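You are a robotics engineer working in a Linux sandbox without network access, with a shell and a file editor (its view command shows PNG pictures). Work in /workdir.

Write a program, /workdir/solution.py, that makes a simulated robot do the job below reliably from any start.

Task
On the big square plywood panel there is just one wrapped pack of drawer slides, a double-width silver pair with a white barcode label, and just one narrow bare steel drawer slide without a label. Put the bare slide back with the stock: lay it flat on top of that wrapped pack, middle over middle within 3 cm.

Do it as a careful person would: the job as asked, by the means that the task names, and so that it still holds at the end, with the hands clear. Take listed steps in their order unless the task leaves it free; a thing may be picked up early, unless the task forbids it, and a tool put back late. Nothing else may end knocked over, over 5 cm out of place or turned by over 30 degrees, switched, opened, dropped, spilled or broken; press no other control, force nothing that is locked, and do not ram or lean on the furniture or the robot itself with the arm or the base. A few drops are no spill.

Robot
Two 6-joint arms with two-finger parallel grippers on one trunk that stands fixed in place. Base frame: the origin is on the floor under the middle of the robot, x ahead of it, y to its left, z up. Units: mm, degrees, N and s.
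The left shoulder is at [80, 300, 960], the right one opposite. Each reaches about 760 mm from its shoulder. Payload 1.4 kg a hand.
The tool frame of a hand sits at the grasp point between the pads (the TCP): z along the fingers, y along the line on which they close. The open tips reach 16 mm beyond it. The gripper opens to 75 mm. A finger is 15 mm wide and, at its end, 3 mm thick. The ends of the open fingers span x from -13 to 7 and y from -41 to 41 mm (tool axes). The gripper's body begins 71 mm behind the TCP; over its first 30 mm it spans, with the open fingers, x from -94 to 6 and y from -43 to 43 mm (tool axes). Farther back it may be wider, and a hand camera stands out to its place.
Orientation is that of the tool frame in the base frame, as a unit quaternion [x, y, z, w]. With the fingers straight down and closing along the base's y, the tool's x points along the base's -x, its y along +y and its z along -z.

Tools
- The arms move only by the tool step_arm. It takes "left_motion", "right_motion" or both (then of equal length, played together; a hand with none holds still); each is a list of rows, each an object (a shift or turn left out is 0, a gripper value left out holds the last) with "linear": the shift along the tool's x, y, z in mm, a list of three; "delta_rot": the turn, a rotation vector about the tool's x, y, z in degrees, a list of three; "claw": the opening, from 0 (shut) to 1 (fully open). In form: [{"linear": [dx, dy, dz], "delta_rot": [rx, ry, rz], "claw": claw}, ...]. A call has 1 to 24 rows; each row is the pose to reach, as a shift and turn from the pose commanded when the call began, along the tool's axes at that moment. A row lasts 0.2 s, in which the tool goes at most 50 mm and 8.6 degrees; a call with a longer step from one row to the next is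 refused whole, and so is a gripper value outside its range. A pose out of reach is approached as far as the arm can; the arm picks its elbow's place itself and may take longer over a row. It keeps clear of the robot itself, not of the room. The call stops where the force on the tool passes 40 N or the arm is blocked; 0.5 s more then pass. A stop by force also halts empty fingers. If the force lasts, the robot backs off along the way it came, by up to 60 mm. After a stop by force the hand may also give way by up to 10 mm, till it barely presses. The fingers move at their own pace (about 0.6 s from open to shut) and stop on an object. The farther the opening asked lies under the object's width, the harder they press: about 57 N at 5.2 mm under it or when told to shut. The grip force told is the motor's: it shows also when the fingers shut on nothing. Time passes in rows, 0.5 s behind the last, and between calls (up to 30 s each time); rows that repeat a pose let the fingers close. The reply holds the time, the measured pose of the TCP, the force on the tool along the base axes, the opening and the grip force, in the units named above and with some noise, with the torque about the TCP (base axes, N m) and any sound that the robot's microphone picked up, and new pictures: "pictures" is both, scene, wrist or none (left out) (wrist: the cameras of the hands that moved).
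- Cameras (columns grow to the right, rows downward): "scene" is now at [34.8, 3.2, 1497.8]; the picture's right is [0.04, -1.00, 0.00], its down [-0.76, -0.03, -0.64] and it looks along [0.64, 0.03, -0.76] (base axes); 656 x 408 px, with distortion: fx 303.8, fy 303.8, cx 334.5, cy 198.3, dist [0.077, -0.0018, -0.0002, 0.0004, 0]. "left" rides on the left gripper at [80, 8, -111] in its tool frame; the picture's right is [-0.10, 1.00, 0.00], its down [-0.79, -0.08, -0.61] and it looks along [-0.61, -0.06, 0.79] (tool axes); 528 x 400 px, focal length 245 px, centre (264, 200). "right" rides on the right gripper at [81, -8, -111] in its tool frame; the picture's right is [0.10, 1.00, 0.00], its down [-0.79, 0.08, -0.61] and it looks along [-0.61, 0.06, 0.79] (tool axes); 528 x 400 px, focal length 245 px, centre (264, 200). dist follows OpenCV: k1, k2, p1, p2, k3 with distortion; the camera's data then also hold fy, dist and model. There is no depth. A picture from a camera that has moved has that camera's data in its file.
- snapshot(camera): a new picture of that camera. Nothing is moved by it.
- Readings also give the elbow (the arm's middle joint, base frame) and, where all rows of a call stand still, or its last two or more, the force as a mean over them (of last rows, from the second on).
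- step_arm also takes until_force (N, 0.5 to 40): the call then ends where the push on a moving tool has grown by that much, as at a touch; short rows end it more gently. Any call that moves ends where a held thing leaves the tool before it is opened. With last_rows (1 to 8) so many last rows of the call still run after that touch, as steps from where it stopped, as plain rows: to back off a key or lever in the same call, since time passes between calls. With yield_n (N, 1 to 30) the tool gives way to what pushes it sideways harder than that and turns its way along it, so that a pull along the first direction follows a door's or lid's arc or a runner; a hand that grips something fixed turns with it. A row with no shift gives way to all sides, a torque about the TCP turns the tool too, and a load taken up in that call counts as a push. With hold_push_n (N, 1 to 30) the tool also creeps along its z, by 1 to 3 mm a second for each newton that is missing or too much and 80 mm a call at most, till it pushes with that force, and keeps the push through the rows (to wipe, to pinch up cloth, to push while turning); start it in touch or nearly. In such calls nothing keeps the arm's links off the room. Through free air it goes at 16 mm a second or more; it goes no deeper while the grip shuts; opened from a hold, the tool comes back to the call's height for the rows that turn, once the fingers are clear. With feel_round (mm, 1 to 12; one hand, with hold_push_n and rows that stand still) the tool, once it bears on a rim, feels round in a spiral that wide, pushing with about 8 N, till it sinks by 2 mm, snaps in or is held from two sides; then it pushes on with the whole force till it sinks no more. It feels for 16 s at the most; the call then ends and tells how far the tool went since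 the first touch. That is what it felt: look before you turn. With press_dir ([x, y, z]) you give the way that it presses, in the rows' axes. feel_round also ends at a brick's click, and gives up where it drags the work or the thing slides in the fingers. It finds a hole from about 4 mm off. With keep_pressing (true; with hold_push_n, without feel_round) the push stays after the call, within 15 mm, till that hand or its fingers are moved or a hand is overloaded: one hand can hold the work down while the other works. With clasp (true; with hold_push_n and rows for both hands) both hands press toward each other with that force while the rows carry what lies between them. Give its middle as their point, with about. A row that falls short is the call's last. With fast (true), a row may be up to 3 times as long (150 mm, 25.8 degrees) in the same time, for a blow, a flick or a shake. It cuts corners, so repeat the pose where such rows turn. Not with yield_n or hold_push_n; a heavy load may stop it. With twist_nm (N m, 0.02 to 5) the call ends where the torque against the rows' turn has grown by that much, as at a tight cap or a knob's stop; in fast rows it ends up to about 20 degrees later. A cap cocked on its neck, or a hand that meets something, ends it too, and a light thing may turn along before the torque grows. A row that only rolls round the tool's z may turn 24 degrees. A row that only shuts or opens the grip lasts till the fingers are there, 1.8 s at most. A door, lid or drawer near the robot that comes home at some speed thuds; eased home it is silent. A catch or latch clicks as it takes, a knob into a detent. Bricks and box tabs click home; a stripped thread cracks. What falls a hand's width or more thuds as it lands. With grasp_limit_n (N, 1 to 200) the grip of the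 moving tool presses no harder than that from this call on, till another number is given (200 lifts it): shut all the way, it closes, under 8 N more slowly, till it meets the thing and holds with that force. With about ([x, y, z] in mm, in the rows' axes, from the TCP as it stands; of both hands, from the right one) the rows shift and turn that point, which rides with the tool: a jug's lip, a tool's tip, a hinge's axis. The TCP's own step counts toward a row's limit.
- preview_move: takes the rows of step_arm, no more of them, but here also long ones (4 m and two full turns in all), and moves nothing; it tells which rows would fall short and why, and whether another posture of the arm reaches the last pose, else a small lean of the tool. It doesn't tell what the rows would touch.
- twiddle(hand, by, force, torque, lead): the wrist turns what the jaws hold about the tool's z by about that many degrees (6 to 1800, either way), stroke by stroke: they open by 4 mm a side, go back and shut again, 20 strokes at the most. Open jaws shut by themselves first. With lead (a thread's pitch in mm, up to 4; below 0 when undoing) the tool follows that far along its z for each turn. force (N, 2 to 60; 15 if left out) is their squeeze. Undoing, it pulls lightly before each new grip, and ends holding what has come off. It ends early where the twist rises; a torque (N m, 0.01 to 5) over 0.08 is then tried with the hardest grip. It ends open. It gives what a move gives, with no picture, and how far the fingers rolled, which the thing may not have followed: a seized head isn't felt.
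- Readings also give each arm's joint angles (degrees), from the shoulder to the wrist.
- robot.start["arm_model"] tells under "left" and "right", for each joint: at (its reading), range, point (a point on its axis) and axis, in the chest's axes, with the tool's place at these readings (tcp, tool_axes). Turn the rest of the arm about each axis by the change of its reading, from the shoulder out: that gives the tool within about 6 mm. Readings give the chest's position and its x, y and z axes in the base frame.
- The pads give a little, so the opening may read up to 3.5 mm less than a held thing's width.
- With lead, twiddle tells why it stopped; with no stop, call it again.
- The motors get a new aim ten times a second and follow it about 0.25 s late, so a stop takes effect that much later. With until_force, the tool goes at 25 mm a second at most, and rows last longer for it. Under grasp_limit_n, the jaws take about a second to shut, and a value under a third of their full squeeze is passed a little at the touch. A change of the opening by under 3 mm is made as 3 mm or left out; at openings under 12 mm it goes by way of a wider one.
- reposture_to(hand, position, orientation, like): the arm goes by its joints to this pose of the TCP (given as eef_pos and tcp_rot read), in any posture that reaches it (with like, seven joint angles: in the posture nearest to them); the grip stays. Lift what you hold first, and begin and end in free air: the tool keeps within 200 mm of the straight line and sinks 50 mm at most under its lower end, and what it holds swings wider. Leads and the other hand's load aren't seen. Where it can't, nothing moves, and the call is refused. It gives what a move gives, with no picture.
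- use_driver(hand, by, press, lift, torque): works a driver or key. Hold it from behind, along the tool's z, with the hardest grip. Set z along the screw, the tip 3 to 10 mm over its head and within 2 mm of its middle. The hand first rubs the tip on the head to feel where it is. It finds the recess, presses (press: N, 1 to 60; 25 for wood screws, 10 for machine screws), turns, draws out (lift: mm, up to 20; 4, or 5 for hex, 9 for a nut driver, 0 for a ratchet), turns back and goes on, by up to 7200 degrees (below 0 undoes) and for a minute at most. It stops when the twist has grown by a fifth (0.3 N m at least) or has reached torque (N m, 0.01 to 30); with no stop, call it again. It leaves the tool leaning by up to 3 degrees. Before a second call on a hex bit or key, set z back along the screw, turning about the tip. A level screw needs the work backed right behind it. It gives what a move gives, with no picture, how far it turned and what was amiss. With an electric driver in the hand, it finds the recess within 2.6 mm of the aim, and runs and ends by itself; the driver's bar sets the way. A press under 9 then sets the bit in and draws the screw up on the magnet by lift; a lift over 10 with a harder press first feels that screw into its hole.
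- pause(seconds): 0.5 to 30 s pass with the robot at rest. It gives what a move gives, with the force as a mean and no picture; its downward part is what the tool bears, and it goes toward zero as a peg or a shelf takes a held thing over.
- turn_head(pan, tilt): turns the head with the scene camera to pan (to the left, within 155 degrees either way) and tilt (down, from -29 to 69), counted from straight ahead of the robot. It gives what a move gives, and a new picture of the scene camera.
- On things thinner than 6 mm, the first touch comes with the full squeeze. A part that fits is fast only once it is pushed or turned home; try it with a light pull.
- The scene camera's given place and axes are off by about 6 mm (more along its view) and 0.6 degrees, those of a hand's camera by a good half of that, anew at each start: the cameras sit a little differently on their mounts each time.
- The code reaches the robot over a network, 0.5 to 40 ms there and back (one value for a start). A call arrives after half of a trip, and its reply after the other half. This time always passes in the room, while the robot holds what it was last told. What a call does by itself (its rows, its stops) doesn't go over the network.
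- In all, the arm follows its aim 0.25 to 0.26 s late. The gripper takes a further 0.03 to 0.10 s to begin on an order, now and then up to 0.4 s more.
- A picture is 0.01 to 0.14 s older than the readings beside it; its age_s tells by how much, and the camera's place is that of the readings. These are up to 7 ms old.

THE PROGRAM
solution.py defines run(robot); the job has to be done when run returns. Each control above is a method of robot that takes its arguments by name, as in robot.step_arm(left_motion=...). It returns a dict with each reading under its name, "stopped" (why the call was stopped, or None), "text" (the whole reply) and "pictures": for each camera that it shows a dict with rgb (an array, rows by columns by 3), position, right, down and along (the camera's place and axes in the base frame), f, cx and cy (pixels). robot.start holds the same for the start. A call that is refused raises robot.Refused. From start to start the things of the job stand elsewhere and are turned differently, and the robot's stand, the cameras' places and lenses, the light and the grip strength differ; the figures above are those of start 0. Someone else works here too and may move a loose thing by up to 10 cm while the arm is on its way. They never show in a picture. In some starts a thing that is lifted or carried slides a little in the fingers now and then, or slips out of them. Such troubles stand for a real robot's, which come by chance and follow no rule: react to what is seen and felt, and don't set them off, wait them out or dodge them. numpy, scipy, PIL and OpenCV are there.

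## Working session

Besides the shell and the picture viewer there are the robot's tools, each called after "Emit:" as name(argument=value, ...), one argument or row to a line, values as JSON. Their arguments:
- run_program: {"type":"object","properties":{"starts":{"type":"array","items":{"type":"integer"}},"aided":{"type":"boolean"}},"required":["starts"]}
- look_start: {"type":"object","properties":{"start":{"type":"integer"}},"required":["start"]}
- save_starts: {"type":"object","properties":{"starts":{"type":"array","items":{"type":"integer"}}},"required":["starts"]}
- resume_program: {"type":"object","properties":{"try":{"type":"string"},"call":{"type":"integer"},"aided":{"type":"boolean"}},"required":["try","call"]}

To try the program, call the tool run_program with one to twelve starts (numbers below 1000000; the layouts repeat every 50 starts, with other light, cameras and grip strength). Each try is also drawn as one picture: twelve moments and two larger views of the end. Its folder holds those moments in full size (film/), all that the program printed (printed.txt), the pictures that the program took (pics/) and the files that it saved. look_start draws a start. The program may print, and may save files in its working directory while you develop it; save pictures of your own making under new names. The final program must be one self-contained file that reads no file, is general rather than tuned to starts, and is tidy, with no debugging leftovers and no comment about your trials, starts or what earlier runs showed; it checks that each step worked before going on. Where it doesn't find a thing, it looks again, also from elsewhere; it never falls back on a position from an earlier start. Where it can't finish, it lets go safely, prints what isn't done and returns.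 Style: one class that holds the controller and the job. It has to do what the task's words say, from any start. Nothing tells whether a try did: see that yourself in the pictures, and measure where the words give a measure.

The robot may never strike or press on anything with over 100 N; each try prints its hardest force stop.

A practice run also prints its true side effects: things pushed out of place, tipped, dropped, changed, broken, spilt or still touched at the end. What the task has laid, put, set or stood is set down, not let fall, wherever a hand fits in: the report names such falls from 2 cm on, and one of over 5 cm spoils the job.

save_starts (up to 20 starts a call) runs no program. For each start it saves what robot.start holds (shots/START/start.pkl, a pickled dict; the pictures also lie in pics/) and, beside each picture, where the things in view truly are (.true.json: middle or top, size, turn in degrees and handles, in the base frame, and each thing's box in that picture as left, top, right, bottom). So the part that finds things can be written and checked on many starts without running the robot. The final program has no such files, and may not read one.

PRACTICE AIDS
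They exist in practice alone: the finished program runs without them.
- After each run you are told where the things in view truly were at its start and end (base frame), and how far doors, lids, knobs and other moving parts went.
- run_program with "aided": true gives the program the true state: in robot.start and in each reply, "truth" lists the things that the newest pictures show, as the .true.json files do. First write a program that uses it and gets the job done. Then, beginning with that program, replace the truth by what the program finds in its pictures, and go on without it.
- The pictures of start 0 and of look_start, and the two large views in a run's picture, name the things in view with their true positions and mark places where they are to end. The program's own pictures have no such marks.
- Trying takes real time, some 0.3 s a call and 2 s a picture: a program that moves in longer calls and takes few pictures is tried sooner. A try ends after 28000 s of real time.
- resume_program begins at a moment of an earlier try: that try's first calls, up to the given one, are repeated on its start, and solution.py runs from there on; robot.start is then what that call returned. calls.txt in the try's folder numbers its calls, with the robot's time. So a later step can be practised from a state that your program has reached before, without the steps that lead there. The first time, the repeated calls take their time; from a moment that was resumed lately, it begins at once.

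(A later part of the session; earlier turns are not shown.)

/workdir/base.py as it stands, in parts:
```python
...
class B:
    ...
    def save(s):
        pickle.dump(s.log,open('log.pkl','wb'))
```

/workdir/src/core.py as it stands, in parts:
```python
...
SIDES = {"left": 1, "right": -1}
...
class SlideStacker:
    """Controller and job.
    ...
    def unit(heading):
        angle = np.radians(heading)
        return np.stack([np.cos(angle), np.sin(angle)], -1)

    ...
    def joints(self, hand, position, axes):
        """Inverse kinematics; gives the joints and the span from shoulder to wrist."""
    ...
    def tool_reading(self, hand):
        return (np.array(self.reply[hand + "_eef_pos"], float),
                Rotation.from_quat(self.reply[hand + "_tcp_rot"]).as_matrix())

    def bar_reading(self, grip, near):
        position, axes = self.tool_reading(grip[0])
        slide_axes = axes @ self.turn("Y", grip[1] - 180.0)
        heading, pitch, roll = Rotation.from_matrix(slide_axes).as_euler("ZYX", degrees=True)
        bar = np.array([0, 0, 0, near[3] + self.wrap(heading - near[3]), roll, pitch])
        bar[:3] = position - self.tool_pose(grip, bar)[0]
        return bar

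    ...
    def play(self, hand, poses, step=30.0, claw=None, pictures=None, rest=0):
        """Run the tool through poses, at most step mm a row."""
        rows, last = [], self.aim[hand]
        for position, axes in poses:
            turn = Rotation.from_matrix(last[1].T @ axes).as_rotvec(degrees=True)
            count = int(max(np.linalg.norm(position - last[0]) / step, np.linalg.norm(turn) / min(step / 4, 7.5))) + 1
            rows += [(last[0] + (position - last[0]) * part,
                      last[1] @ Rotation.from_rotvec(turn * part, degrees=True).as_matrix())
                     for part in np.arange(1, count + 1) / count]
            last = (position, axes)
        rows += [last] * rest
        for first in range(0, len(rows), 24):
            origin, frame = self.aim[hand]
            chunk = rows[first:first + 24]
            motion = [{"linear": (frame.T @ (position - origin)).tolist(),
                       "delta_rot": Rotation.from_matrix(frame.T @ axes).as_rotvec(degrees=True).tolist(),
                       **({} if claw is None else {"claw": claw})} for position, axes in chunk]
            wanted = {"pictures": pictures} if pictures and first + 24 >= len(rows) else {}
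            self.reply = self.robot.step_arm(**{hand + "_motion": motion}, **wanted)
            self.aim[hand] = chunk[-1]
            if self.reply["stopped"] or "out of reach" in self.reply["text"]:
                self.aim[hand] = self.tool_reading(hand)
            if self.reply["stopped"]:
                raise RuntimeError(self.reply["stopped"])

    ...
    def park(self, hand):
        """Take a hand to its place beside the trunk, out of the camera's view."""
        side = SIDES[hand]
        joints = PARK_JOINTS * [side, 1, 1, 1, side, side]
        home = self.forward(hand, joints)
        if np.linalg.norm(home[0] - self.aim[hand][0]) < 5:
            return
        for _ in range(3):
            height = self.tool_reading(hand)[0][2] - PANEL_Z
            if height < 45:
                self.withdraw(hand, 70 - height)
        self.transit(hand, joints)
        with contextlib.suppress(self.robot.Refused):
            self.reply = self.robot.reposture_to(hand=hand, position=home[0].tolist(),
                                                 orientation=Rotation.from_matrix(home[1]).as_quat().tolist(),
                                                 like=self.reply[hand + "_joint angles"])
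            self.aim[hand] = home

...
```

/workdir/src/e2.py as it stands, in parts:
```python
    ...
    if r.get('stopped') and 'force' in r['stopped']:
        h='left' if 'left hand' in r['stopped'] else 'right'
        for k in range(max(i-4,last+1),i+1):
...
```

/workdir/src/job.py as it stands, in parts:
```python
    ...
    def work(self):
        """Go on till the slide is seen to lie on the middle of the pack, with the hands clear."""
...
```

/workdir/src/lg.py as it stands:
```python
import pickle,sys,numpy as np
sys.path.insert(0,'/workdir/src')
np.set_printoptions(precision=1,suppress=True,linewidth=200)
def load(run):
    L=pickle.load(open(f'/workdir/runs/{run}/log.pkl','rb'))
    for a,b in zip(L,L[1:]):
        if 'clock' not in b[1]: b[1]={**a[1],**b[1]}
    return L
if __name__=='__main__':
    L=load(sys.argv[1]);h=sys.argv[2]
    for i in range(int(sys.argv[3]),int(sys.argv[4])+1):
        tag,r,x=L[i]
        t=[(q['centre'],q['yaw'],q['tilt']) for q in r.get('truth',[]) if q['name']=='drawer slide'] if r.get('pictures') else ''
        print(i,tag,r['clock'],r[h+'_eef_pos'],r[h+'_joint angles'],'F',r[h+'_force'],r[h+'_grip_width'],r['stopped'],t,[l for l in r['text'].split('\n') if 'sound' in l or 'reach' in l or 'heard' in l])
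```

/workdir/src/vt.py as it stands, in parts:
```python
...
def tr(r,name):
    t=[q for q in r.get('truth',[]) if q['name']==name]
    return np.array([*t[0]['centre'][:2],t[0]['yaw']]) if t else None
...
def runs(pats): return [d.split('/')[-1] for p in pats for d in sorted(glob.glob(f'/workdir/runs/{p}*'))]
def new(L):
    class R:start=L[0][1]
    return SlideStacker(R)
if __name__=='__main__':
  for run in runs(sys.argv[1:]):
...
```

View /workdir/pics/m.png

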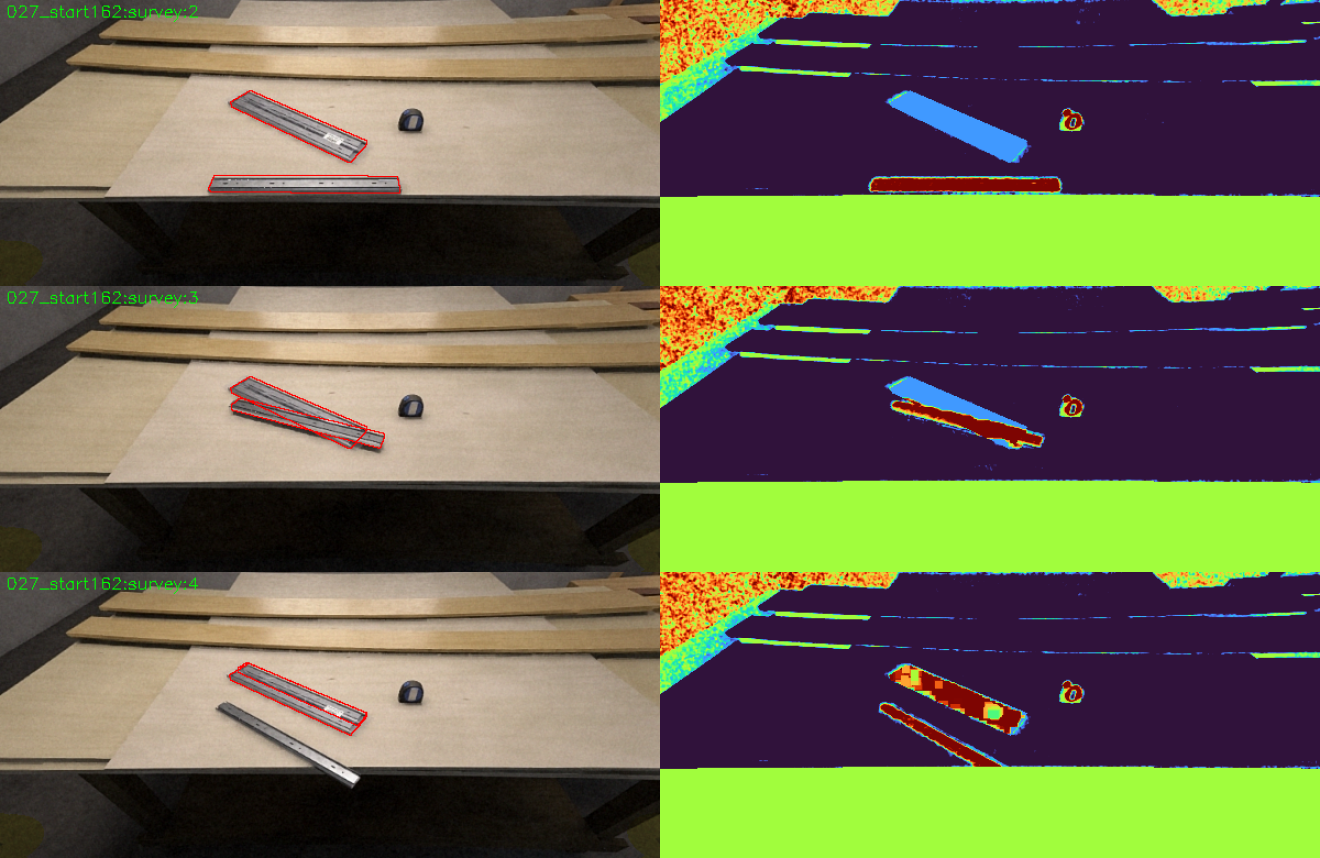

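```bash
cd /workdir/src; cat > rp.py <<'EOF'
# replay a logged run through the present sources; show the commands at blocked stops
from vt import *
import io,contextlib
class End(Exception): pass
def replay(run):
    L=load(run); calls=[]
    class R:
        start=L[0][1]
        class Refused(Exception): pass
        def __getattr__(s,name):
            def call(**kw):
                i=len(calls)+1
                if i>=len(L): raise End
                calls.append((name,kw,{h:j.aim[h] for h in SIDES},L[i][1],j.reply))
                return L[i][1]
            return call
    j=SlideStacker(R()); j.note=lambda *a:None; j.tell=lambda *a:None
    try:
        with contextlib.redirect_stdout(io.StringIO()): j.work()
    except End: pass
    return j,calls
if __name__=='__main__':
  for run in runs(sys.argv[1:]):
    if 'blocked' not in open(f'/workdir/runs/{run}/printed.txt').read(): continue
    j,calls=replay(run)
    for n,(name,kw,aim,r,before) in enumerate(calls):
        if r.get('stopped') and 'blocked' in r['stopped']:
            h='left' if 'left hand' in r['stopped'] else 'right'
            row=int(r['stopped'].split('row ')[1].split()[0]); rows=kw[h+'_motion']; o,F=aim[h]
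            print(run,n+1,'row',row,'of',len(rows),'dt',round(r['clock']-before['clock'],2))
            for k,m in enumerate(rows):
                if k+1<row-4 or k+1>row+2: continue
                p=o+F@m['linear'];a=F@Rotation.from_rotvec(m['delta_rot'],degrees=True).as_matrix()
                print('   ',k+1,p,j.joints(h,p,a)[0])
            j.reply=r;p,a=j.tool_reading(h);print('   now',p,j.joints(h,p,a)[0],r[h+'_force'],r[h+'_joint angles'])
            print('   ',[l for l in r['text'].split('\n')][:1], [l for l in r['text'].split('\n') if 'reach' in l or 'sound' in l or 'short' in l])
EOF
python rp.py 027
```

```text
027_start125 41 row 14 of 14 dt 3.9
    10 [ 717.7  117.4 1089.3] [-14.7  45.   36.1  30.7 -18.  -82.1]
    11 [ 730.3  117.  1092.8] [-14.5  46.5  36.4  25.  -17.9 -83.4]
    12 [ 741.9  116.8 1096.4] [-14.3  47.7  38.2  17.2 -17.9 -84.8]
    13 [ 754.   116.6 1099.1] [-14.   50.2  36.9  12.1 -18.1 -86. ]
    14 [ 765.   116.5 1101.4] [-13.8  52.9  36.4   5.2 -18.3 -87.3]
   now [746.6 121.2 976.3] [-13.9  55.3  40.6  19.2 -17.8 -84.5] [-1.2, 0.1, -1.6] [13.8, 55.5, 0.0, 53.9, 5.6, 72.1, -84.5]
    ['clock: 82.9'] []
027_start138 15 row 24 of 24 dt 5.9
    20 [ 413.    39.3 1069.1] [  40.4    2.    94.4   29.2   -3.7 -115. ]
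    21 [ 410.1   44.  1073.1] [  42.4    0.3   99.5   20.7   -7.5 -114.6]
    22 [ 407.3   48.7 1077. ] [  44.3   -0.7  104.1   11.9  -11.4 -113.6]
    23 [ 403.6   55.6 1078.8] [  46.3   -0.6  107.6    3.7  -14.8 -112. ]
    24 [ 399.8   62.5 1080.5] [  48.3    0.1  110.7   -4.8  -18.1 -109.9]
   now [384.1  45.8 992.8] [  47.8    2.7  112.4    8.7  -16.7 -110. ] [-1.2, 1.6, -1.4] [47.8, 2.9, 0.0, 126.0, -5.1, 106.7, 109.9]
    ['clock: 34.1'] []
027_start153 18 row 16 of 16 dt 4.4
    12 [ 698.9  -55.9 1090.4] [19.5 44.3 38.7 27.3 20.3 84.2]
    13 [ 710.3  -50.3 1093.8] [19.6 46.1 38.5 21.7 20.3 85.2]
    14 [ 721.4  -45.  1096.8] [19.7 48.4 37.6 16.5 20.4 86.2]
    15 [ 731.4  -40.  1099.7] [19.8 50.6 37.9  9.2 20.5 87.4]
    16 [ 741.1  -35.1 1101.8] [19.9 53.7 36.6  2.5 20.7 88.5]
   now [724.9 -46.8 969. ] [19.5 56.2 40.7 18.3 20.5 86.2] [-1.0, -0.5, -1.4] [19.5, 56.6, 0.0, 53.9, 4.7, 69.6, -86.2]
    ['clock: 41.5'] []
027_start166 153 row 18 of 18 dt 4.7
    14 [ 728.1  101.7 1093.5] [-15.5  46.6  36.8  23.6 -18.7 -84.1]
    15 [ 738.9   96.5 1097.1] [-16.2  48.1  38.3  15.5 -16.9 -84.7]
    16 [ 749.3   91.2 1100. ] [-16.8  50.4  38.4   8.2 -15.2 -85.5]
    17 [ 759.4   86.  1102.2] [-17.3  53.6  36.8   1.7 -13.5 -86.5]
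    18 [ 768.4   80.9 1103.4] [-17.9  57.7  34.8  -5.9 -11.9 -88.2]
   now [759.8  85.8 972. ] [-17.6  60.2  38.9   8.7 -12.3 -84.8] [-1.8, 0.1, -1.0] [17.6, 60.5, 0.0, 52.2, -4.8, 77.6, -84.9]
    ['clock: 288.2'] []
027_start167 56 row 13 of 13 dt 3.6
    9 [ 665.9   75.5 1079.2] [-18.6  40.9  37.1  43.4 -21.3 -81.7]
    10 [ 679.6   76.8 1082.4] [-17.8  42.5  36.1  40.1 -22.3 -83.4]
    11 [ 692.6   78.3 1086.1] [-17.1  43.1  37.6  34.3 -23.3 -85.1]
    12 [ 705.3   79.9 1089.5] [-16.4  44.2  38.5  28.6 -24.4 -86.8]
    13 [ 719.1   81.3 1091.5] [-15.6  47.7  33.7  28.3 -25.9 -88. ]
   now [692.3  90.7 986.9] [-15.8  50.3  37.   40.7 -24.7 -85.3] [-6.4, 0.1, -2.5] [15.8, 50.5, 0.0, 50.5, 26.9, 65.4, -85.3]
    ['clock: 108.5'] []
```

```bash
cd /workdir/src; cat > e4.py <<'EOF'
from vt import *
for run in runs(sys.argv[1:]):
    try: L=load(run)
    except Exception: continue
    j=new(L)
    for i,(t,r,x) in enumerate(L):
        if r.get('stopped') and 'blocked' in r['stopped']:
            h='left' if 'left hand' in r['stopped'] else 'right'
            row=int(r['stopped'].split('row ')[1].split()[0])
            print(run,i,'row',row,'extra',round(r['clock']-L[i-1][1]['clock']-0.2*row,2),'w',r[h+'_grip_width'],np.array(L[i-1][1][h+'_eef_pos']),'->',np.array(r[h+'_eef_pos']),np.array(r[h+'_joint angles'])[[0,1,3,4,5,6]],r[h+'_force'])
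EOF
python e4.py 0; python - <<'EOF'
import sys;sys.path.insert(0,'/workdir/src')
from lg import *
L=load('027_start138');print(L[15][1]['text']);print(L[14][1]['text'])
EOF
```

```text
010_start25 35 row 16 extra 1.1 w 45.4 [542.  122.4 991. ] -> [ 779.3  110.9 1015.3] [ 13.7  68.   26.1  15.3  70.9 -84.8] [-14.7, 3.0, -3.6]
011_start0 18 row 1 extra 1.0 w 45.0 [ 636.6  102.3 1005.3] -> [632.   99.4 986.3] [ 31.8  56.7  44.7  24.1  91.3 107.4] [0.8, 0.6, -0.7]
011_start25 39 row 1 extra 1.0 w 45.4 [ 778.   111.7 1006.9] -> [774.8 111.8 990.5] [ 14.   61.5  48.8  -5.3  71.8 -86.4] [-1.0, 0.5, -0.2]
012_start0 38 row 2 extra 1.0 w 44.7 [ 635.5  101.2 1006.3] -> [618.6  78.7 988.2] [ 31.   45.9  68.9   4.4  91.7 105.4] [2.4, 1.1, -0.5]
012_start0 39 row 4 extra 1.0 w 44.7 [618.6  78.7 988.2] -> [614.3  76.4 986.8] [ 30.9  44.9  70.7   3.2  91.8 101.6] [-0.3, -0.6, -0.8]
012_start0 40 row 4 extra 1.0 w 44.7 [614.3  76.4 986.8] -> [616.4  75.8 986.6] [ 30.9  44.9  71.5   1.5  92.  101.7] [-0.3, -0.3, -1.7]
012_start0 41 row 4 extra 1.0 w 44.7 [616.4  75.8 986.6] -> [616.8  75.3 986.4] [ 30.8  45.   71.3   1.7  92.1 102.1] [-0.1, -1.7, -0.6]
012_start0 42 row 4 extra 1.1 w 44.7 [616.8  75.3 986.4] -> [616.9  74.6 986.5] [ 30.9  45.   71.1   2.2  92.4 102.5] [-1.6, -0.8, -1.1]
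012_start0 43 row 4 extra 1.0 w 44.7 [616.9  74.6 986.5] -> [617.7  74.3 986. ] [ 30.8  45.   71.4   1.7  92.4 102.3] [-0.4, -2.0, -0.1]
012_start0 44 row 4 extra 1.0 w 44.7 [617.7  74.3 986. ] -> [617.6  73.6 985.9] [ 30.7  44.9  71.7   1.5  92.4 102.3] [1.2, 0.5, -1.0]
012_start0 45 row 4 extra 1.0 w 44.4 [617.6  73.6 985.9] -> [617.2  73.3 986. ] [ 30.7  44.9  70.9   3.   92.2 102.3] [-0.8, 0.7, -2.0]
012_start0 46 row 4 extra 1.0 w 44.7 [617.2  73.3 986. ] -> [617.3  72.5 985.7] [ 30.7  44.8  71.4   2.4  92.3 102.2] [-2.2, -1.0, 0.7]
012_start0 47 row 4 extra 1.0 w 44.7 [617.3  72.5 985.7] -> [617.5  73.  985.6] [ 30.7  44.8  71.7   1.6  92.3 102.3] [-2.0, -0.9, 1.2]
012_start0 48 row 4 extra 1.1 w 44.7 [617.5  73.  985.6] -> [617.7  72.7 985.5] [ 30.7  44.9  71.1   2.7  92.3 102.5] [-1.9, -0.6, -0.1]
012_start0 49 row 4 extra 1.0 w 44.7 [617.7  72.7 985.5] -> [617.7  72.2 985.2] [ 30.6  44.7  72.1   1.3  92.3 102.5] [0.8, 1.8, -2.9]
012_start0 50 row 4 extra 1.0 w 45.0 [617.7  72.2 985.2] -> [617.   72.3 985.2] [ 30.6  44.7  71.7   2.1  92.2 102.6] [-0.9, -1.6, -0.4]
012_start0 51 row 4 extra 1.1 w 45.0 [617.   72.3 985.2] -> [617.1  71.6 984.9] [ 30.5  44.7  71.8   2.   91.8 102.5] [0.9, -0.1, 0.0]
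012_start3 21 row 1 extra 1.1 w 44.6 [730.1 -36.8 999.2] -> [721.7 -41.  969. ] [ 20.1  56.7  52.7   6.7  70.  -85.7] [-2.2, -0.8, -1.3]
012_start3 25 row 2 extra 1.2 w 44.5 [ 739.4  -34.  1027. ] -> [688.6 -53.9 956.4] [ 20.1  50.6  59.9  13.5  70.1 -83.3] [0.1, 0.3, -3.6]
012_start3 31 row 1 extra 1.0 w 44.5 [ 732.7  -32.  1065.3] -> [722.3 -36.9 987.1] [ 20.2  55.3  54.    3.8  69.1 -85.5] [0.3, -0.4, -4.9]
012_start3 49 row 1 extra 1.0 w 44.5 [ 731.3  -32.5 1077.5] -> [ 726.1  -44.1 1004.1] [ 19.5  53.8  56.   -0.1  68.8 -85.7] [0.7, -0.7, -4.8]
024_start125 41 row 14 extra 1.0 w 45.6 [560.8 131.9 980.6] -> [753.2 117.9 975.7] [ 13.8  57.5  51.4   5.   71.6 -84.5] [1.3, -0.1, 0.8]
025_start125 41 row 9 extra 1.1 w 45.4 [ 560.2  136.3 1008.7] -> [675.6 128.1 977.3] [ 14.7  44.   62.   23.9  72.2 -80.3] [0.4, -0.4, -4.1]
025_start125 92 row 2 extra 1.3 w 45.6 [ 757.   118.9 1012.7] -> [762.6 116.1 990.5] [ 13.8  58.5  50.    1.3  71.5 -84.8] [2.1, -0.8, 0.1]
025_start125 178 row 15 extra 1.1 w 44.9 [ 575.2  208.6 1014. ] -> [768.4 119.1 990.6] [ 13.7  59.   52.1  -4.7  72.7 -84.8] [2.4, -0.7, -0.1]
025_start125 355 row 15 extra 1.0 w 44.9 [ 570.4  161.5 1016.1] -> [764.4 116.3 990.5] [ 14.   58.5  51.   -0.9  72.6 -85.2] [-0.8, -0.8, 0.2]
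025_start152 58 row 4 extra 1.1 w 0.0 [728.8  89.4 940.5] -> [730.4  89.1 943.5] [15.4 55.3 62.8 -2.2 96.4 93.9] [0.1, -0.8, -0.4]
025_start152 90 row 4 extra 1.0 w 0.0 [744.2  94.4 956.9] -> [745.3  96.2 957.8] [ 18.8  56.9  60.4  -7.1  84.3 -86.7] [1.2, -0.1, 0.0]
025_start152 121 row 4 extra 1.0 w 0.0 [699.1  96.9 951.6] -> [700.7  96.9 955.4] [15.2 47.  73.8 -3.2 95.3 94. ] [0.1, -0.2, 0.1]
025_start153 34 row 4 extra 1.0 w 0.0 [692.7 -48.1 938.2] -> [696.  -47.6 943.8] [20.  50.4 71.6 -5.4 98.3 95.5] [0.7, 0.9, -0.6]
025_start153 50 row 4 extra 1.0 w 0.0 [688.5 -53.2 936.7] -> [692.  -52.9 944. ] [19.9 48.9 74.9 -7.9 99.1 95.7] [2.3, 0.1, -0.4]
025_start162 103 row 4 extra 1.0 w 0.0 [768.  129.7 968.9] -> [770.6 129.8 974.3] [ 14.6  62.   44.6   8.   80.1 -98.1] [-0.7, 0.8, -0.3]
025_start162 116 row 4 extra 1.0 w 0.0 [768.2 129.1 968.2] -> [770.7 129.1 974.3] [ 13.   61.   48.1   3.7  73.2 -98.1] [-0.9, -0.5, 0.1]
025_start162 129 row 4 extra 1.0 w 0.0 [767.1 127.7 968.4] -> [770.1 127.2 975.2] [ 13.3  60.9  48.2   3.6  73.9 -98.2] [0.6, -0.6, 0.6]
025_start162 142 row 4 extra 1.0 w 0.0 [765.4 128.4 968.2] -> [768.  128.2 974.4] [ 13.2  60.1  49.8   2.9  73.4 -98.1] [0.1, -0.6, -0.4]
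025_start162 155 row 4 extra 1.0 w 0.0 [770.4 133.8 968.7] -> [773.4 133.8 975. ] [ 12.5  61.8  46.4   5.1  72.8 -98.7] [0.7, -0.7, 0.6]
025_start162 168 row 4 extra 1.0 w 0.0 [770.4 134.9 968.2] -> [772.7 134.9 974. ] [ 12.4  61.5  46.8   5.1  72.7 -98.6] [0.4, 0.1, 0.7]
025_start162 181 row 4 extra 1.0 w 0.0 [767.8 129.  968.4] -> [769.8 128.9 973.1] [ 13.   61.1  47.6   4.8  73.2 -98. ] [-0.4, 0.3, 0.0]
025_start166 138 row 4 extra 1.0 w 0.0 [739.9  76.7 951.6] -> [742.1  77.  956.4] [ 18.3  57.6  58.3  -3.7 105.5  91.2] [2.4, -1.5, 0.8]
025_start166 229 row 4 extra 1.1 w 0.0 [753.5  61.4 948.4] -> [756.   60.8 953.7] [ 20.1  64.5  45.3   2.2  79.9 -88.1] [1.7, -0.1, 0.1]
025_start166 244 row 4 extra 1.1 w 0.0 [757.5  73.3 948.4] -> [760.3  73.  954.2] [ 18.8  64.2  46.    1.5  78.8 -88.8] [2.9, -0.8, 0.3]
025_start166 259 row 4 extra 1.0 w 0.0 [757.8  73.4 947.9] -> [760.7  73.9 954.5] [ 18.7  64.   46.8   0.5  78.7 -88.9] [3.3, -0.5, -0.5]
025_start166 274 row 4 extra 1.0 w 0.0 [755.1  61.  948.2] -> [757.2  60.8 953.4] [ 20.   64.5  46.2   0.7  79.5 -88.2] [0.9, -1.1, 0.2]
025_start166 289 row 4 extra 1.0 w 0.0 [753.8  61.2 948.1] -> [755.8  59.3 953.6] [ 20.1  64.5  45.1   2.6  79.7 -88.3] [0.7, 0.5, -1.2]
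025_start166 304 row 4 extra 1.0 w 0.0 [758.3  72.3 948.4] -> [761.1  71.9 954.1] [ 19.   64.7  45.    2.2  79.2 -88.5] [2.4, -0.4, 1.1]
025_start166 319 row 4 extra 1.1 w 0.0 [753.5  60.5 948.1] -> [756.3  60.2 953.7] [ 20.1  64.6  44.9   2.6  79.7 -88.2] [2.3, -0.7, 1.5]
025_start166 334 row 4 extra 1.1 w 0.0 [757.9  73.8 948.1] -> [760.5  73.  953.4] [ 18.8  64.3  46.    1.3  78.8 -88.3] [2.0, -0.8, 1.0]
025_start166 349 row 4 extra 1.0 w 0.0 [757.6  70.8 948.1] -> [760.6  71.2 953.1] [ 18.9  64.8  44.9   2.4  78.8 -88.6] [1.8, -0.7, 1.7]
025_start167 111 row 13 extra 1.0 w 45.1 [ 522.1  131.2 1013.7] -> [692.9  86.6 986.9] [ 19.1  49.2  53.7  23.2  77.1 -83.2] [-2.1, -0.1, -1.2]
025_start79 34 row 13 extra 1.1 w 44.8 [ 530.5 -118.9 1008.7] -> [ 692.1  -28.2 1002.6] [ 19.2  51.4  53.4  17.2  87.7 104.1] [0.8, 1.0, -1.0]
026_start125 9 row 6 extra 1.1 w 45.4 [ 642.4  138.2 1021.2] -> [632.9 141.6 979.1] [ 14.8  32.4  80.6  16.9  73.2 -80.9] [0.0, -0.1, -2.9]
026_start125 11 row 24 extra 1.0 w 45.4 [ 584.7  136.9 1084.2] -> [ 641.9  135.9 1026.7] [ 15.2  27.7  86.6   4.2  73.3 -84.1] [-1.1, -0.7, -5.5]
026_start125 17 row 12 extra 1.0 w 45.4 [ 586.4  137.5 1100.6] -> [ 677.2  132.  1049.8] [ 14.8  32.   87.3 -14.5  73.8 -85.6] [0.0, -0.4, -5.1]
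027_start125 41 row 14 extra 1.1 w 45.6 [ 561.   132.7 1010.4] -> [746.6 121.2 976.3] [ 13.8  55.5  53.9   5.6  72.1 -84.5] [-1.2, 0.1, -1.6]
027_start138 15 row 24 extra 1.1 w 44.8 [ 421.3 -232.4 1007.7] -> [384.1  45.8 992.8] [ 47.8   2.9 126.   -5.1 106.7 109.9] [-1.2, 1.6, -1.4]
027_start153 18 row 16 extra 1.2 w 44.8 [ 526.5 -139.3 1003.5] -> [724.9 -46.8 969. ] [ 19.5  56.6  53.9   4.7  69.6 -86.2] [-1.0, -0.5, -1.4]
027_start166 153 row 18 extra 1.1 w 44.5 [ 519.3  188.7 1017.6] -> [759.8  85.8 972. ] [ 17.6  60.5  52.2  -4.8  77.6 -84.9] [-1.8, 0.1, -1.0]
027_start167 56 row 13 extra 1.0 w 45.1 [ 523.1   74.3 1004.7] -> [692.3  90.7 986.9] [ 15.8  50.5  50.5  26.9  65.4 -85.3] [-6.4, 0.1, -2.5]
clock: 34.1
left_eef_pos: [220.8, 556.3, 1066.8]
left_tcp_rot: [0.697, -0.676, -0.067, -0.228]
left_force: [-0.4, -0.1, 0.4]
left_torque: [0.0, 0.05, -0.01]
left_grip_width: 75.1
left_finger_force: 0.0
left_joint angles: [-61.9, -7.8, 0.0, 94.0, 66.3, 90.2, 29.8]
left_elbow: [53.2, 286.0, 1221.9]
right_eef_pos: [384.1, 45.8, 992.8]
right_tcp_rot: [0.509, 0.712, 0.433, 0.215]
right_force: [-1.2, 1.6, -1.4]
right_torque: [0.31, 0.12, -0.05]
right_grip_width: 44.8
right_finger_force: 49.1
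right_joint angles: [47.8, 2.9, 0.0, 126.0, -5.1, 106.7, 109.9]
right_elbow: [82.0, -275.0, 1223.9]
right joints allow a turn about the tool's z of: [0.0, -230.0]
chest position: [0.1, 0.0, 959.8]
chest axes: [[1.0, 0.0, -0.0001], [0.0, 1.0, 0.0], [0.0001, 0.0, 1.0]]
head pan, tilt: [0.0, 48.1]
stops so far: 1
stopped in row 24 (right hand): the arm was blocked; the commanded pose is now the measured one
clock: 28.2
left_eef_pos: [220.8, 556.3, 1066.7]
left_tcp_rot: [0.697, -0.676, -0.067, -0.228]
left_force: [-0.3, 0.5, -0.1]
left_torque: [-0.01, 0.04, -0.02]
left_grip_width: 75.1
left_finger_force: 0.1
left_joint angles: [-61.9, -7.8, 0.0, 94.0, 66.3, 90.2, 29.8]
left_elbow: [53.2, 286.0, 1221.9]
right_eef_pos: [421.3, -232.4, 1007.7]
right_tcp_rot: [0.691, 0.702, 0.15, -0.085]
right_force: [4.7, -1.2, -4.6]
right_torque: [-0.1, 0.0, 0.01]
right_grip_width: 45.1
right_finger_force: 49.9
right_joint angles: [-4.7, 15.9, 0.0, 85.6, 74.8, 70.5, 85.1]
right_elbow: [152.1, -307.1, 1214.0]
right joints allow a turn about the tool's z of: [30.0, -210.0]
chest position: [0.1, 0.0, 959.8]
chest axes: [[1.0, 0.0, -0.0001], [0.0, 1.0, 0.0], [0.0001, 0.0, 1.0]]
head pan, tilt: [0.0, 48.1]
```

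```bash
cd /workdir/src; python - <<'EOF'
import sys;sys.path.insert(0,'/workdir/src')
from lg import *
L=load('027_start137')
for i,(t,r,x) in enumerate(L):
    if x and t in('grip','over','set','dragged'): print(i,t,x['grip'],x['bar'],x['read'])
EOF
python lg.py 027_start137 left 48 66
```

```text
18 dragged ('right', -5, 0, 0.0) [ 594.  -149.4  945.   -89.9   21.     0. ] [ 551.7 -151.9  936.8  -91.3   24.4    0.7]
32 grip ('left', -15, 225, 45.0) [ 566.  -148.   932.    93.8   -4.     0. ] [ 559.6 -150.7  926.1   92.4   -4.3    1.1]
56 grip ('left', 25, 0, 45.0) [566.2 142.1 932.  -83.7   8.    0. ] [553.7 141.  922.5 -84.3   6.    0.4]
58 over ('left', 25, 0, 45.0) [ 801.2   90.2  993.  -102.8   74.     0. ] [ 795.2   91.3  982.1 -102.4   71.2    0. ]
62 set ('left', 25, 0, 45.0) [ 801.2   90.2  947.  -102.8   68.     0. ] [ 798.4   89.8  925.5 -102.7   67.8   -0. ]
79 dragged ('left', 5, 0, 0.0) [775.8  93.4 960.   77.7 -66.    0. ] [635.9 129.6 918.1  78.6 -63.1   0.2]
110 dragged ('left', 0, 0, 0.0) [718.  102.3 945.   77.9 -51.    0. ] [579.9 134.1 920.4  78.7 -50.5  -0.6]
125 dragged ('left', 5, 0, 0.0) [697.1 106.3 945.   75.4 -45.    0. ] [565.4 142.  920.5  75.9 -44.8   0.2]
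141 dragged ('left', 0, 0, 0.0) [734.   93.6 932.   75.1 -51.    0. ] [595.  131.7 929.9  75.6 -53.4  -0.2]
156 grip ('left', 30, 0, 45.0) [553.1 153.1 932.   64.8  -8.    0. ] [556.  151.8 918.4  65.1  -9.1  -0.3]
158 over ('left', 30, 0, 45.0) [833.3  85.4 993.   63.2 -80.    0. ] [828.8  85.4 981.4  63.3 -77.6   0.4]
162 set ('left', 30, 0, 45.0) [833.3  85.4 947.   63.2 -68.    0. ] [831.4  84.5 936.9  62.9 -68.5   0.2]
48 step_arm 96.5 [545.7, 151.8, 1047.2] [16.8, 33.2, 0.0, 50.2, 66.8, 75.8, -67.5] F [-5.0, 1.2, -2.4] 75.0 None  []
49 step_arm 97.8 [549.6, 148.2, 1003.7] [16.1, 37.4, 0.0, 51.8, 65.9, 73.0, -67.6] F [0.1, -1.3, 1.7] 75.0 None  []
50 hover 98.5 [550.3, 148.8, 994.0] [16.0, 38.5, 0.0, 51.8, 65.9, 72.9, -67.6] F [1.0, -0.9, -0.1] 75.0 None [([558.0, 146.0, 938.0], 96.0, 0)] []
51 step_arm 100.2 [553.4, 149.6, 964.6] [14.8, 49.6, 0.0, 37.6, 76.5, 69.9, -67.5] F [-10.3, 2.2, -3.0] 75.0 None  []
52 step_arm 101.4 [551.5, 150.5, 940.6] [14.7, 48.7, 0.0, 44.4, 71.8, 69.7, -67.6] F [-2.4, 0.1, -0.4] 75.0 None  []
53 step_arm 102.6 [554.9, 149.8, 938.9] [14.7, 46.9, 0.0, 48.5, 67.8, 69.7, -67.5] F [7.8, -1.1, 7.0] 74.9 None  []
54 step_arm 103.3 [555.4, 149.5, 938.0] [14.7, 46.2, 0.0, 50.0, 66.4, 69.7, -67.5] F [4.9, -0.2, 7.8] 75.0 None  []
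55 step_arm 104.0 [555.5, 149.5, 938.2] [14.7, 46.4, 0.0, 49.6, 66.8, 69.7, -67.6] F [-6.9, 1.5, 1.5] 74.9 None  []
56 grip 105.4 [542.0, 148.0, 942.3] [15.1, 46.0, 0.0, 48.8, 70.4, 69.1, -67.9] F [-9.6, 0.7, 3.0] 45.9 None  []
57 step_arm 110.0 [566.5, 147.0, 1006.0] [16.3, 38.0, 0.0, 51.7, 62.2, 74.7, -69.1] F [0.7, -0.8, -6.9] 45.9 None  []
58 over 113.3 [756.7, 105.3, 1009.0] [13.4, 56.6, 0.0, 51.4, 0.6, 65.8, -89.7] F [-12.6, 2.2, -5.8] 45.9 None [([751.0, 100.0, 1012.0], 78.0, 64)] []
59 step_arm 114.4 [760.3, 104.3, 979.8] [13.3, 60.9, 0.0, 46.0, 6.1, 65.5, -89.6] F [-6.0, 1.3, -6.2] 45.9 None  []
60 step_arm 117.7 [756.5, 105.2, 954.3] [13.4, 61.7, 0.0, 47.7, 6.4, 65.7, -89.4] F [-13.3, 1.8, -0.3] 45.9 None  []
61 step_arm 119.2 [761.5, 103.8, 953.3] [13.4, 61.9, 0.0, 50.7, -0.5, 65.5, -89.7] F [2.7, -1.3, 4.3] 45.9 None  []
62 set 119.9 [761.5, 103.6, 952.9] [13.4, 62.0, 0.0, 50.7, -0.5, 65.6, -89.7] F [-4.2, 2.0, 3.6] 45.9 None  []
63 step_arm 120.8 [762.8, 103.1, 957.0] [13.3, 62.0, 0.0, 50.4, -1.1, 65.4, -90.0] F [-6.4, 1.9, 4.4] 54.7 None  []
64 step_arm 122.9 [731.7, 129.5, 980.0] [11.5, 50.4, 0.0, 64.5, -0.7, 64.1, -90.5] F [7.9, -1.0, -0.9] 54.9 None  []
65 step_arm 128.2 [499.2, 528.0, 1054.4] [-29.4, 18.7, 0.0, 75.2, 41.2, 78.0, -23.5] F [5.2, 2.8, 2.2] 54.9 None  []
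66 step_arm 132.5 [225.0, 559.1, 1069.2] [-61.8, -7.6, 0.0, 93.7, 65.4, 89.6, 29.8] F [3.5, 3.6, 3.6] 54.9 None  []
```

View /workdir/runs/027_start137/film.png

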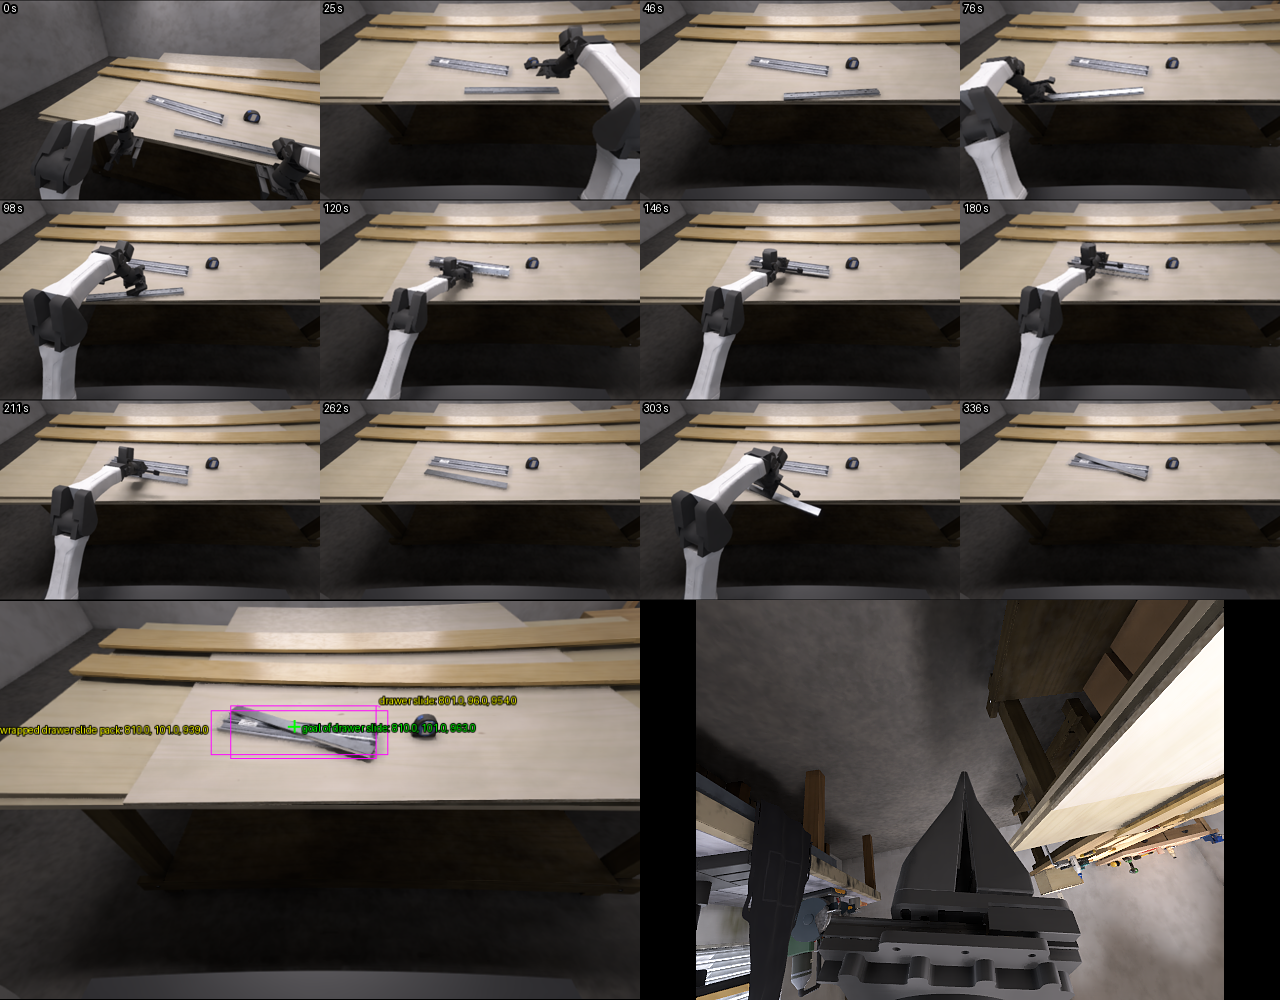

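```bash
cd /workdir/src; cat > e5.py <<'EOF'
from vt import *
D=[]
for run in runs(sys.argv[1:]):
    try: L=load(run)
    except Exception: continue
    j=new(L);g=None;o=None;s=None;pt=None
    for i,(t,r,x) in enumerate(L):
        if t=='survey':
            ts,tp=tr(r,'drawer slide'),tr(r,'wrapped drawer slide pack')
            if s is not None and ts is not None and tp is not None and pt is not None:
                gx,gr=g; sx,sr=s; h=sx['grip'][0]
                n=j.unit(sx['bar'][3]+90); n*=np.sign(n[0]); n0=j.unit(gx['bar'][3]+90); n0*=np.sign(n0[0])
                j.reply=gr; se=(j.bar_reading(gx['grip'],gx['bar'])-gx['read'])[:2]
                er=(gx['read']-gx['bar'])[:2]
                want=sx['bar'][:2]-er-sx['pack'][:2]
                got=ts[:2]-pt[:2]
                if 40<sr[h+'_grip_width']<49:
                    D.append([(got-want)@n,er@n0,se@n,(sx['read']-sx['bar'])[:2]@n,abs(sx['bar'][4]),want@n,got@n,(sx['pack'][:2]-pt[:2])@n,(sx['read']-sx['bar'])[2],(gx['read']-gx['bar'])[2],abs(gx['bar'][4]),(gx['slide'][:2]-st[:2])@n0,(got-want)@j.unit(sx['bar'][3])*np.sign(j.unit(sx['bar'][3])[1])*SIDES[h]])
                    print(run[:3],run[9:].ljust(4),h[0],np.round(D[-1]).astype(int))
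            g=o=s=None;pt=tp;st=ts
        if x and t=='grip': g=(x,r)
        if x and t=='set' and g: s=(x,r)
D=np.array(D);np.save('/workdir/e5.npy',D)
print('resid err sight readlag roll want got packerr setz gripz griproll slideerr along')
EOF
python e5.py 013 014 015 016 017 018 019 02
```

```text
013 10   r [ 1 -1  0 -1 24  0  1  0  7  0  0  0  1]
013 11   l [-1  3  0 -2  4  0 -1  0  0  7  0  0 -2]
013 13   r [-11  -4   0  -4  34   0 -11   0 -10  -5   0   0  -7]
013 14   l [-7  3  0 -5 26  0 -7  0  5  0  0  0  1]
013 15   r [-4  5  0 -5 34  0 -4  0  5  2  0  0 -7]
013 19   l [ 0  3  0 -1 16  0  0  0 11 13  0  0 -8]
013 20   l [-6 -1  0 -2 26  0 -6  0  9  4  4  0 -4]
013 6    r [-12  -4   0  -5  16   0 -12   0  -5  -5   0   0   4]
013 7    l [ 0  3  0  0 28  0  0  0  8  7  0  0 -6]
013 8    l [ -3   1   0   3  26   0  -3   0  16  15   0   0 -16]
013 9    r [-7 -2  0 -4 28  0 -7  0  2 -2  0  0 -1]
016 17   l [  1  -1   0   2  54   0   1  -6  10   5   8   0 -12]
016 18   l [-8 12  0 -6 20  0 -8 -6 -4 -4  0 -2  5]
016 21   l [ -1  -1   0   0  20   0  -1   4   1   5   4   4 -14]
016 22   l [-16  -1   0  -5  16   0 -16  -7   3   5   0  -3   3]
016 23   l [-5 -6  0 -5 14  0 -5  6  2  6  4  5 -3]
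016 24   l [ -4  12   0   2  26   0  -4 -12  10   8   0  -8 -15]
016 34   r [-4 -9  0  2 48  0 -4 -7  4 -2  0  5 -1]
016 37   l [  0  -1   0   1  68 -12 -12   9  -6  -9   4   7  -3]
017 52   l [-17 -25   0  -1  66   0 -17  20 -11 -13   8  15   5]
017 53   r [-22  -1   0   0  66   0 -22  -8 -12 -11   8  -8   4]
017 53   r [-12   9   0  -1  68  13   1  -9  -8  -8   4  -8  -4]
017 62   l [ -1  -3   0   0  58   0  -1  -1   0 -10   4  -1  -3]
017 68   l [-7 -4  0 -9 22  0 -7 12 -5 -4  0 11  4]
017 71   l [ -1  -1   0  -2  20   0  -1   8   4   5   4   8 -12]
017 72   l [-13  -3   0  -4  18   0 -13  -2   3   2   0   2  -2]
017 74   l [ -6   2   0  -2  28   0  -6  -1   6  -1   4   3 -11]
017 84   l [ 3  7  0 -3  0  0  3 -1 -1  1  0  1 -5]
019 72   l [-11  -1  -1  -4  18   2  -9  -2   3   2   0   1   2]
020 72   l [-9 -1 -1 -2 18  2 -7 -2  7  2  0  1 -2]
021 26   r [-12  -5   1  -7  16   3 -10   4  -5  -4   0   4   2]
021 27   r [ -5   3 -15  -2  20   3  -2  13   3  -2   0  16   1]
021 28   r [-14  -3  -7  -6  30   3 -11   6   0  -2   0   6   3]
021 29   r [  0   4  10   0  50   4   4 -17  11   0   0  -9  -1]
021 31   r [  7   2 -12  -1  44   3  11  19   7   1   0  15  -6]
021 32   l [  0   0   5   0  36   4   4  -3  13   9   0   0 -14]
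021 33   r [ -2  -1 -17  -1  38   3   2  20  -4  -1   0  15  -4]
021 35   l [-6 -1  3 -5 38  4 -1 -1 -1  3  0  2 -2]
021 36   l [ 0  1 -1 -8 36  4  4 12 -6 -1  0 10  1]
021 38   r [10  4 -7 -1 54  4 14 11 16 -2  0  9 -3]
021 39   l [-16   0  -8  -8  22   3 -13   0  -2   0   0   3   1]
021 66   l [  1   4 -11   0  68  -6  -5   8  -4   0   8   4 -12]
022 76   r [-17  -4  -5  -8  22   2 -15   6  -5  -5   0   8   4]
022 77   r [-6 -2 -8 -2 30  4 -2  7 11  1  0 10 -2]
022 78   l [-17  -6   2  -8   6   0 -17  -3   1  -2   4  -5   1]
022 81   r [ -1   2 -11  -1  32   3   2  12   4  -2   0  11  -1]
022 83   r [ -9  -2 -23  -1  34   2  -7  24  -7  -7   0  21   1]
022 89   l [-222   -2   -1 -219   24    4 -217    1  -14    1    0   -1 -233]
022 89   l [-4  1  0 -7 14  3 -1  1 -3  2  0 -2  4]
024 100  l [ 0  3 -9 -2 34  3  3  6  5 -1  0  9 -6]
024 125  l [ -5  -1 -15   1  66  -7 -12   5  14   5   4  11 -12]
025 152  l [ -8   3  -4  -2  66   4  -4   0 -10  -1   4   1   1]
025 153  r [ -2  -3   1   0  68   6   3   3 -13  -1   8   0 -10]
025 166  l [ 14  -2 -13   3  68  -5   9  26  -2  -1   4  14   7]
025 167  l [ 2 -5  8  1 56  5  6 -4 12  0  4 -1 -1]
025 79   r [10 -2 -5 -1 56  5 15 14 11  2  0  9 -4]
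025 79   l [  4  -2 -10  -1  58  -2   2  14   4   3   8  11  -6]
027 125  l [ -8  -2 -16   0  68   5  -3   5  14   5   4  10 -14]
027 129  r [ 6  3 -6 -1 54  4 11 10 12 -3  0 10 -3]
027 137  l [-36 -13  -9  -3  68  -7 -43  14 -22  -9   8   8 -14]
027 137  l [-14   3 -19  -1  68   9  -6  16 -10 -14   8  10 -11]
027 138  l [-7  1 -8  0 28  5 -3  7 -9 -8  0  5  2]
027 79   r [ 9  1 -7 -1 52  4 12 14 11  2  0 12 -3]
resid err sight readlag roll want got packerr setz gripz griproll slideerr along
```

```bash
cd /workdir/src; python e5.py 016 017 019 02 >/dev/null; python - <<'EOF'
import numpy as np, itertools
np.set_printoptions(precision=2,suppress=True,linewidth=200)
D=np.load('/workdir/e5.npy');D=D[np.abs(D[:,0])<100]
N='resid err sight readlag roll want got packerr setz gripz griproll slideerr along'.split()
y=D[:,0];print(len(y),y.mean(),y.std())
ok=[1,2,3,4,8,9,10]
R=[]
for k in (1,2,3,4):
  for c in itertools.combinations(ok,k):
    X=np.c_[np.ones(len(y)),D[:,c]];b=np.linalg.lstsq(X,y,rcond=None)[0]
    H=X@np.linalg.pinv(X);loo=(y-X@b)/(1-np.diag(H))
    R.append((k,np.sqrt((loo**2).mean()),[N[i] for i in c],b))
for k in (1,2,3,4):
    for r in sorted([r for r in R if r[0]==k],key=lambda r:r[1])[:4]: print(round(r[1],1),r[2],r[3])
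X=np.c_[np.ones(len(y)),D[:,[1,2,3,4,7,8,9,10,11]]];b=np.linalg.lstsq(X,y,rcond=None)[0];print([N[i] for i in [1,2,3,4,7,8,9,10,11]],b,(y-X@b).std())
EOF
```

```text
51 -5.107726886233259 9.051612029490428
7.9 ['setz'] [-5.79  0.62]
8.5 ['readlag'] [-2.38  1.28]
8.7 ['gripz'] [-4.37  0.69]
8.9 ['err'] [-4.7   0.58]
7.7 ['readlag', 'setz'] [-3.8   0.89  0.53]
7.7 ['err', 'setz'] [-5.45  0.38  0.56]
7.9 ['roll', 'setz'] [-9.55  0.09  0.65]
7.9 ['readlag', 'gripz'] [-1.73  1.25  0.67]
7.4 ['err', 'readlag', 'setz'] [-3.47  0.38  0.89  0.47]
7.6 ['readlag', 'setz', 'griproll'] [-1.7   1.17  0.43 -0.6 ]
7.6 ['err', 'roll', 'setz'] [-9.73  0.43  0.11  0.58]
7.7 ['readlag', 'gripz', 'griproll'] [ 0.88  1.57  0.51 -0.92]
7.5 ['err', 'readlag', 'setz', 'griproll'] [-2.16  0.33  1.07  0.41 -0.39]
7.6 ['err', 'sight', 'readlag', 'setz'] [-3.51  0.38 -0.01  0.88  0.47]
7.6 ['err', 'readlag', 'setz', 'gripz'] [-3.24  0.37  0.92  0.43  0.11]
7.6 ['err', 'readlag', 'roll', 'setz'] [-5.24  0.4   0.72  0.04  0.5 ]
['err', 'sight', 'readlag', 'roll', 'packerr', 'setz', 'gripz', 'griproll', 'slideerr'] [-5.51  0.95  1.    0.87  0.06  0.85  0.39  0.26 -0.18  0.21] 3.7336924806966283
```

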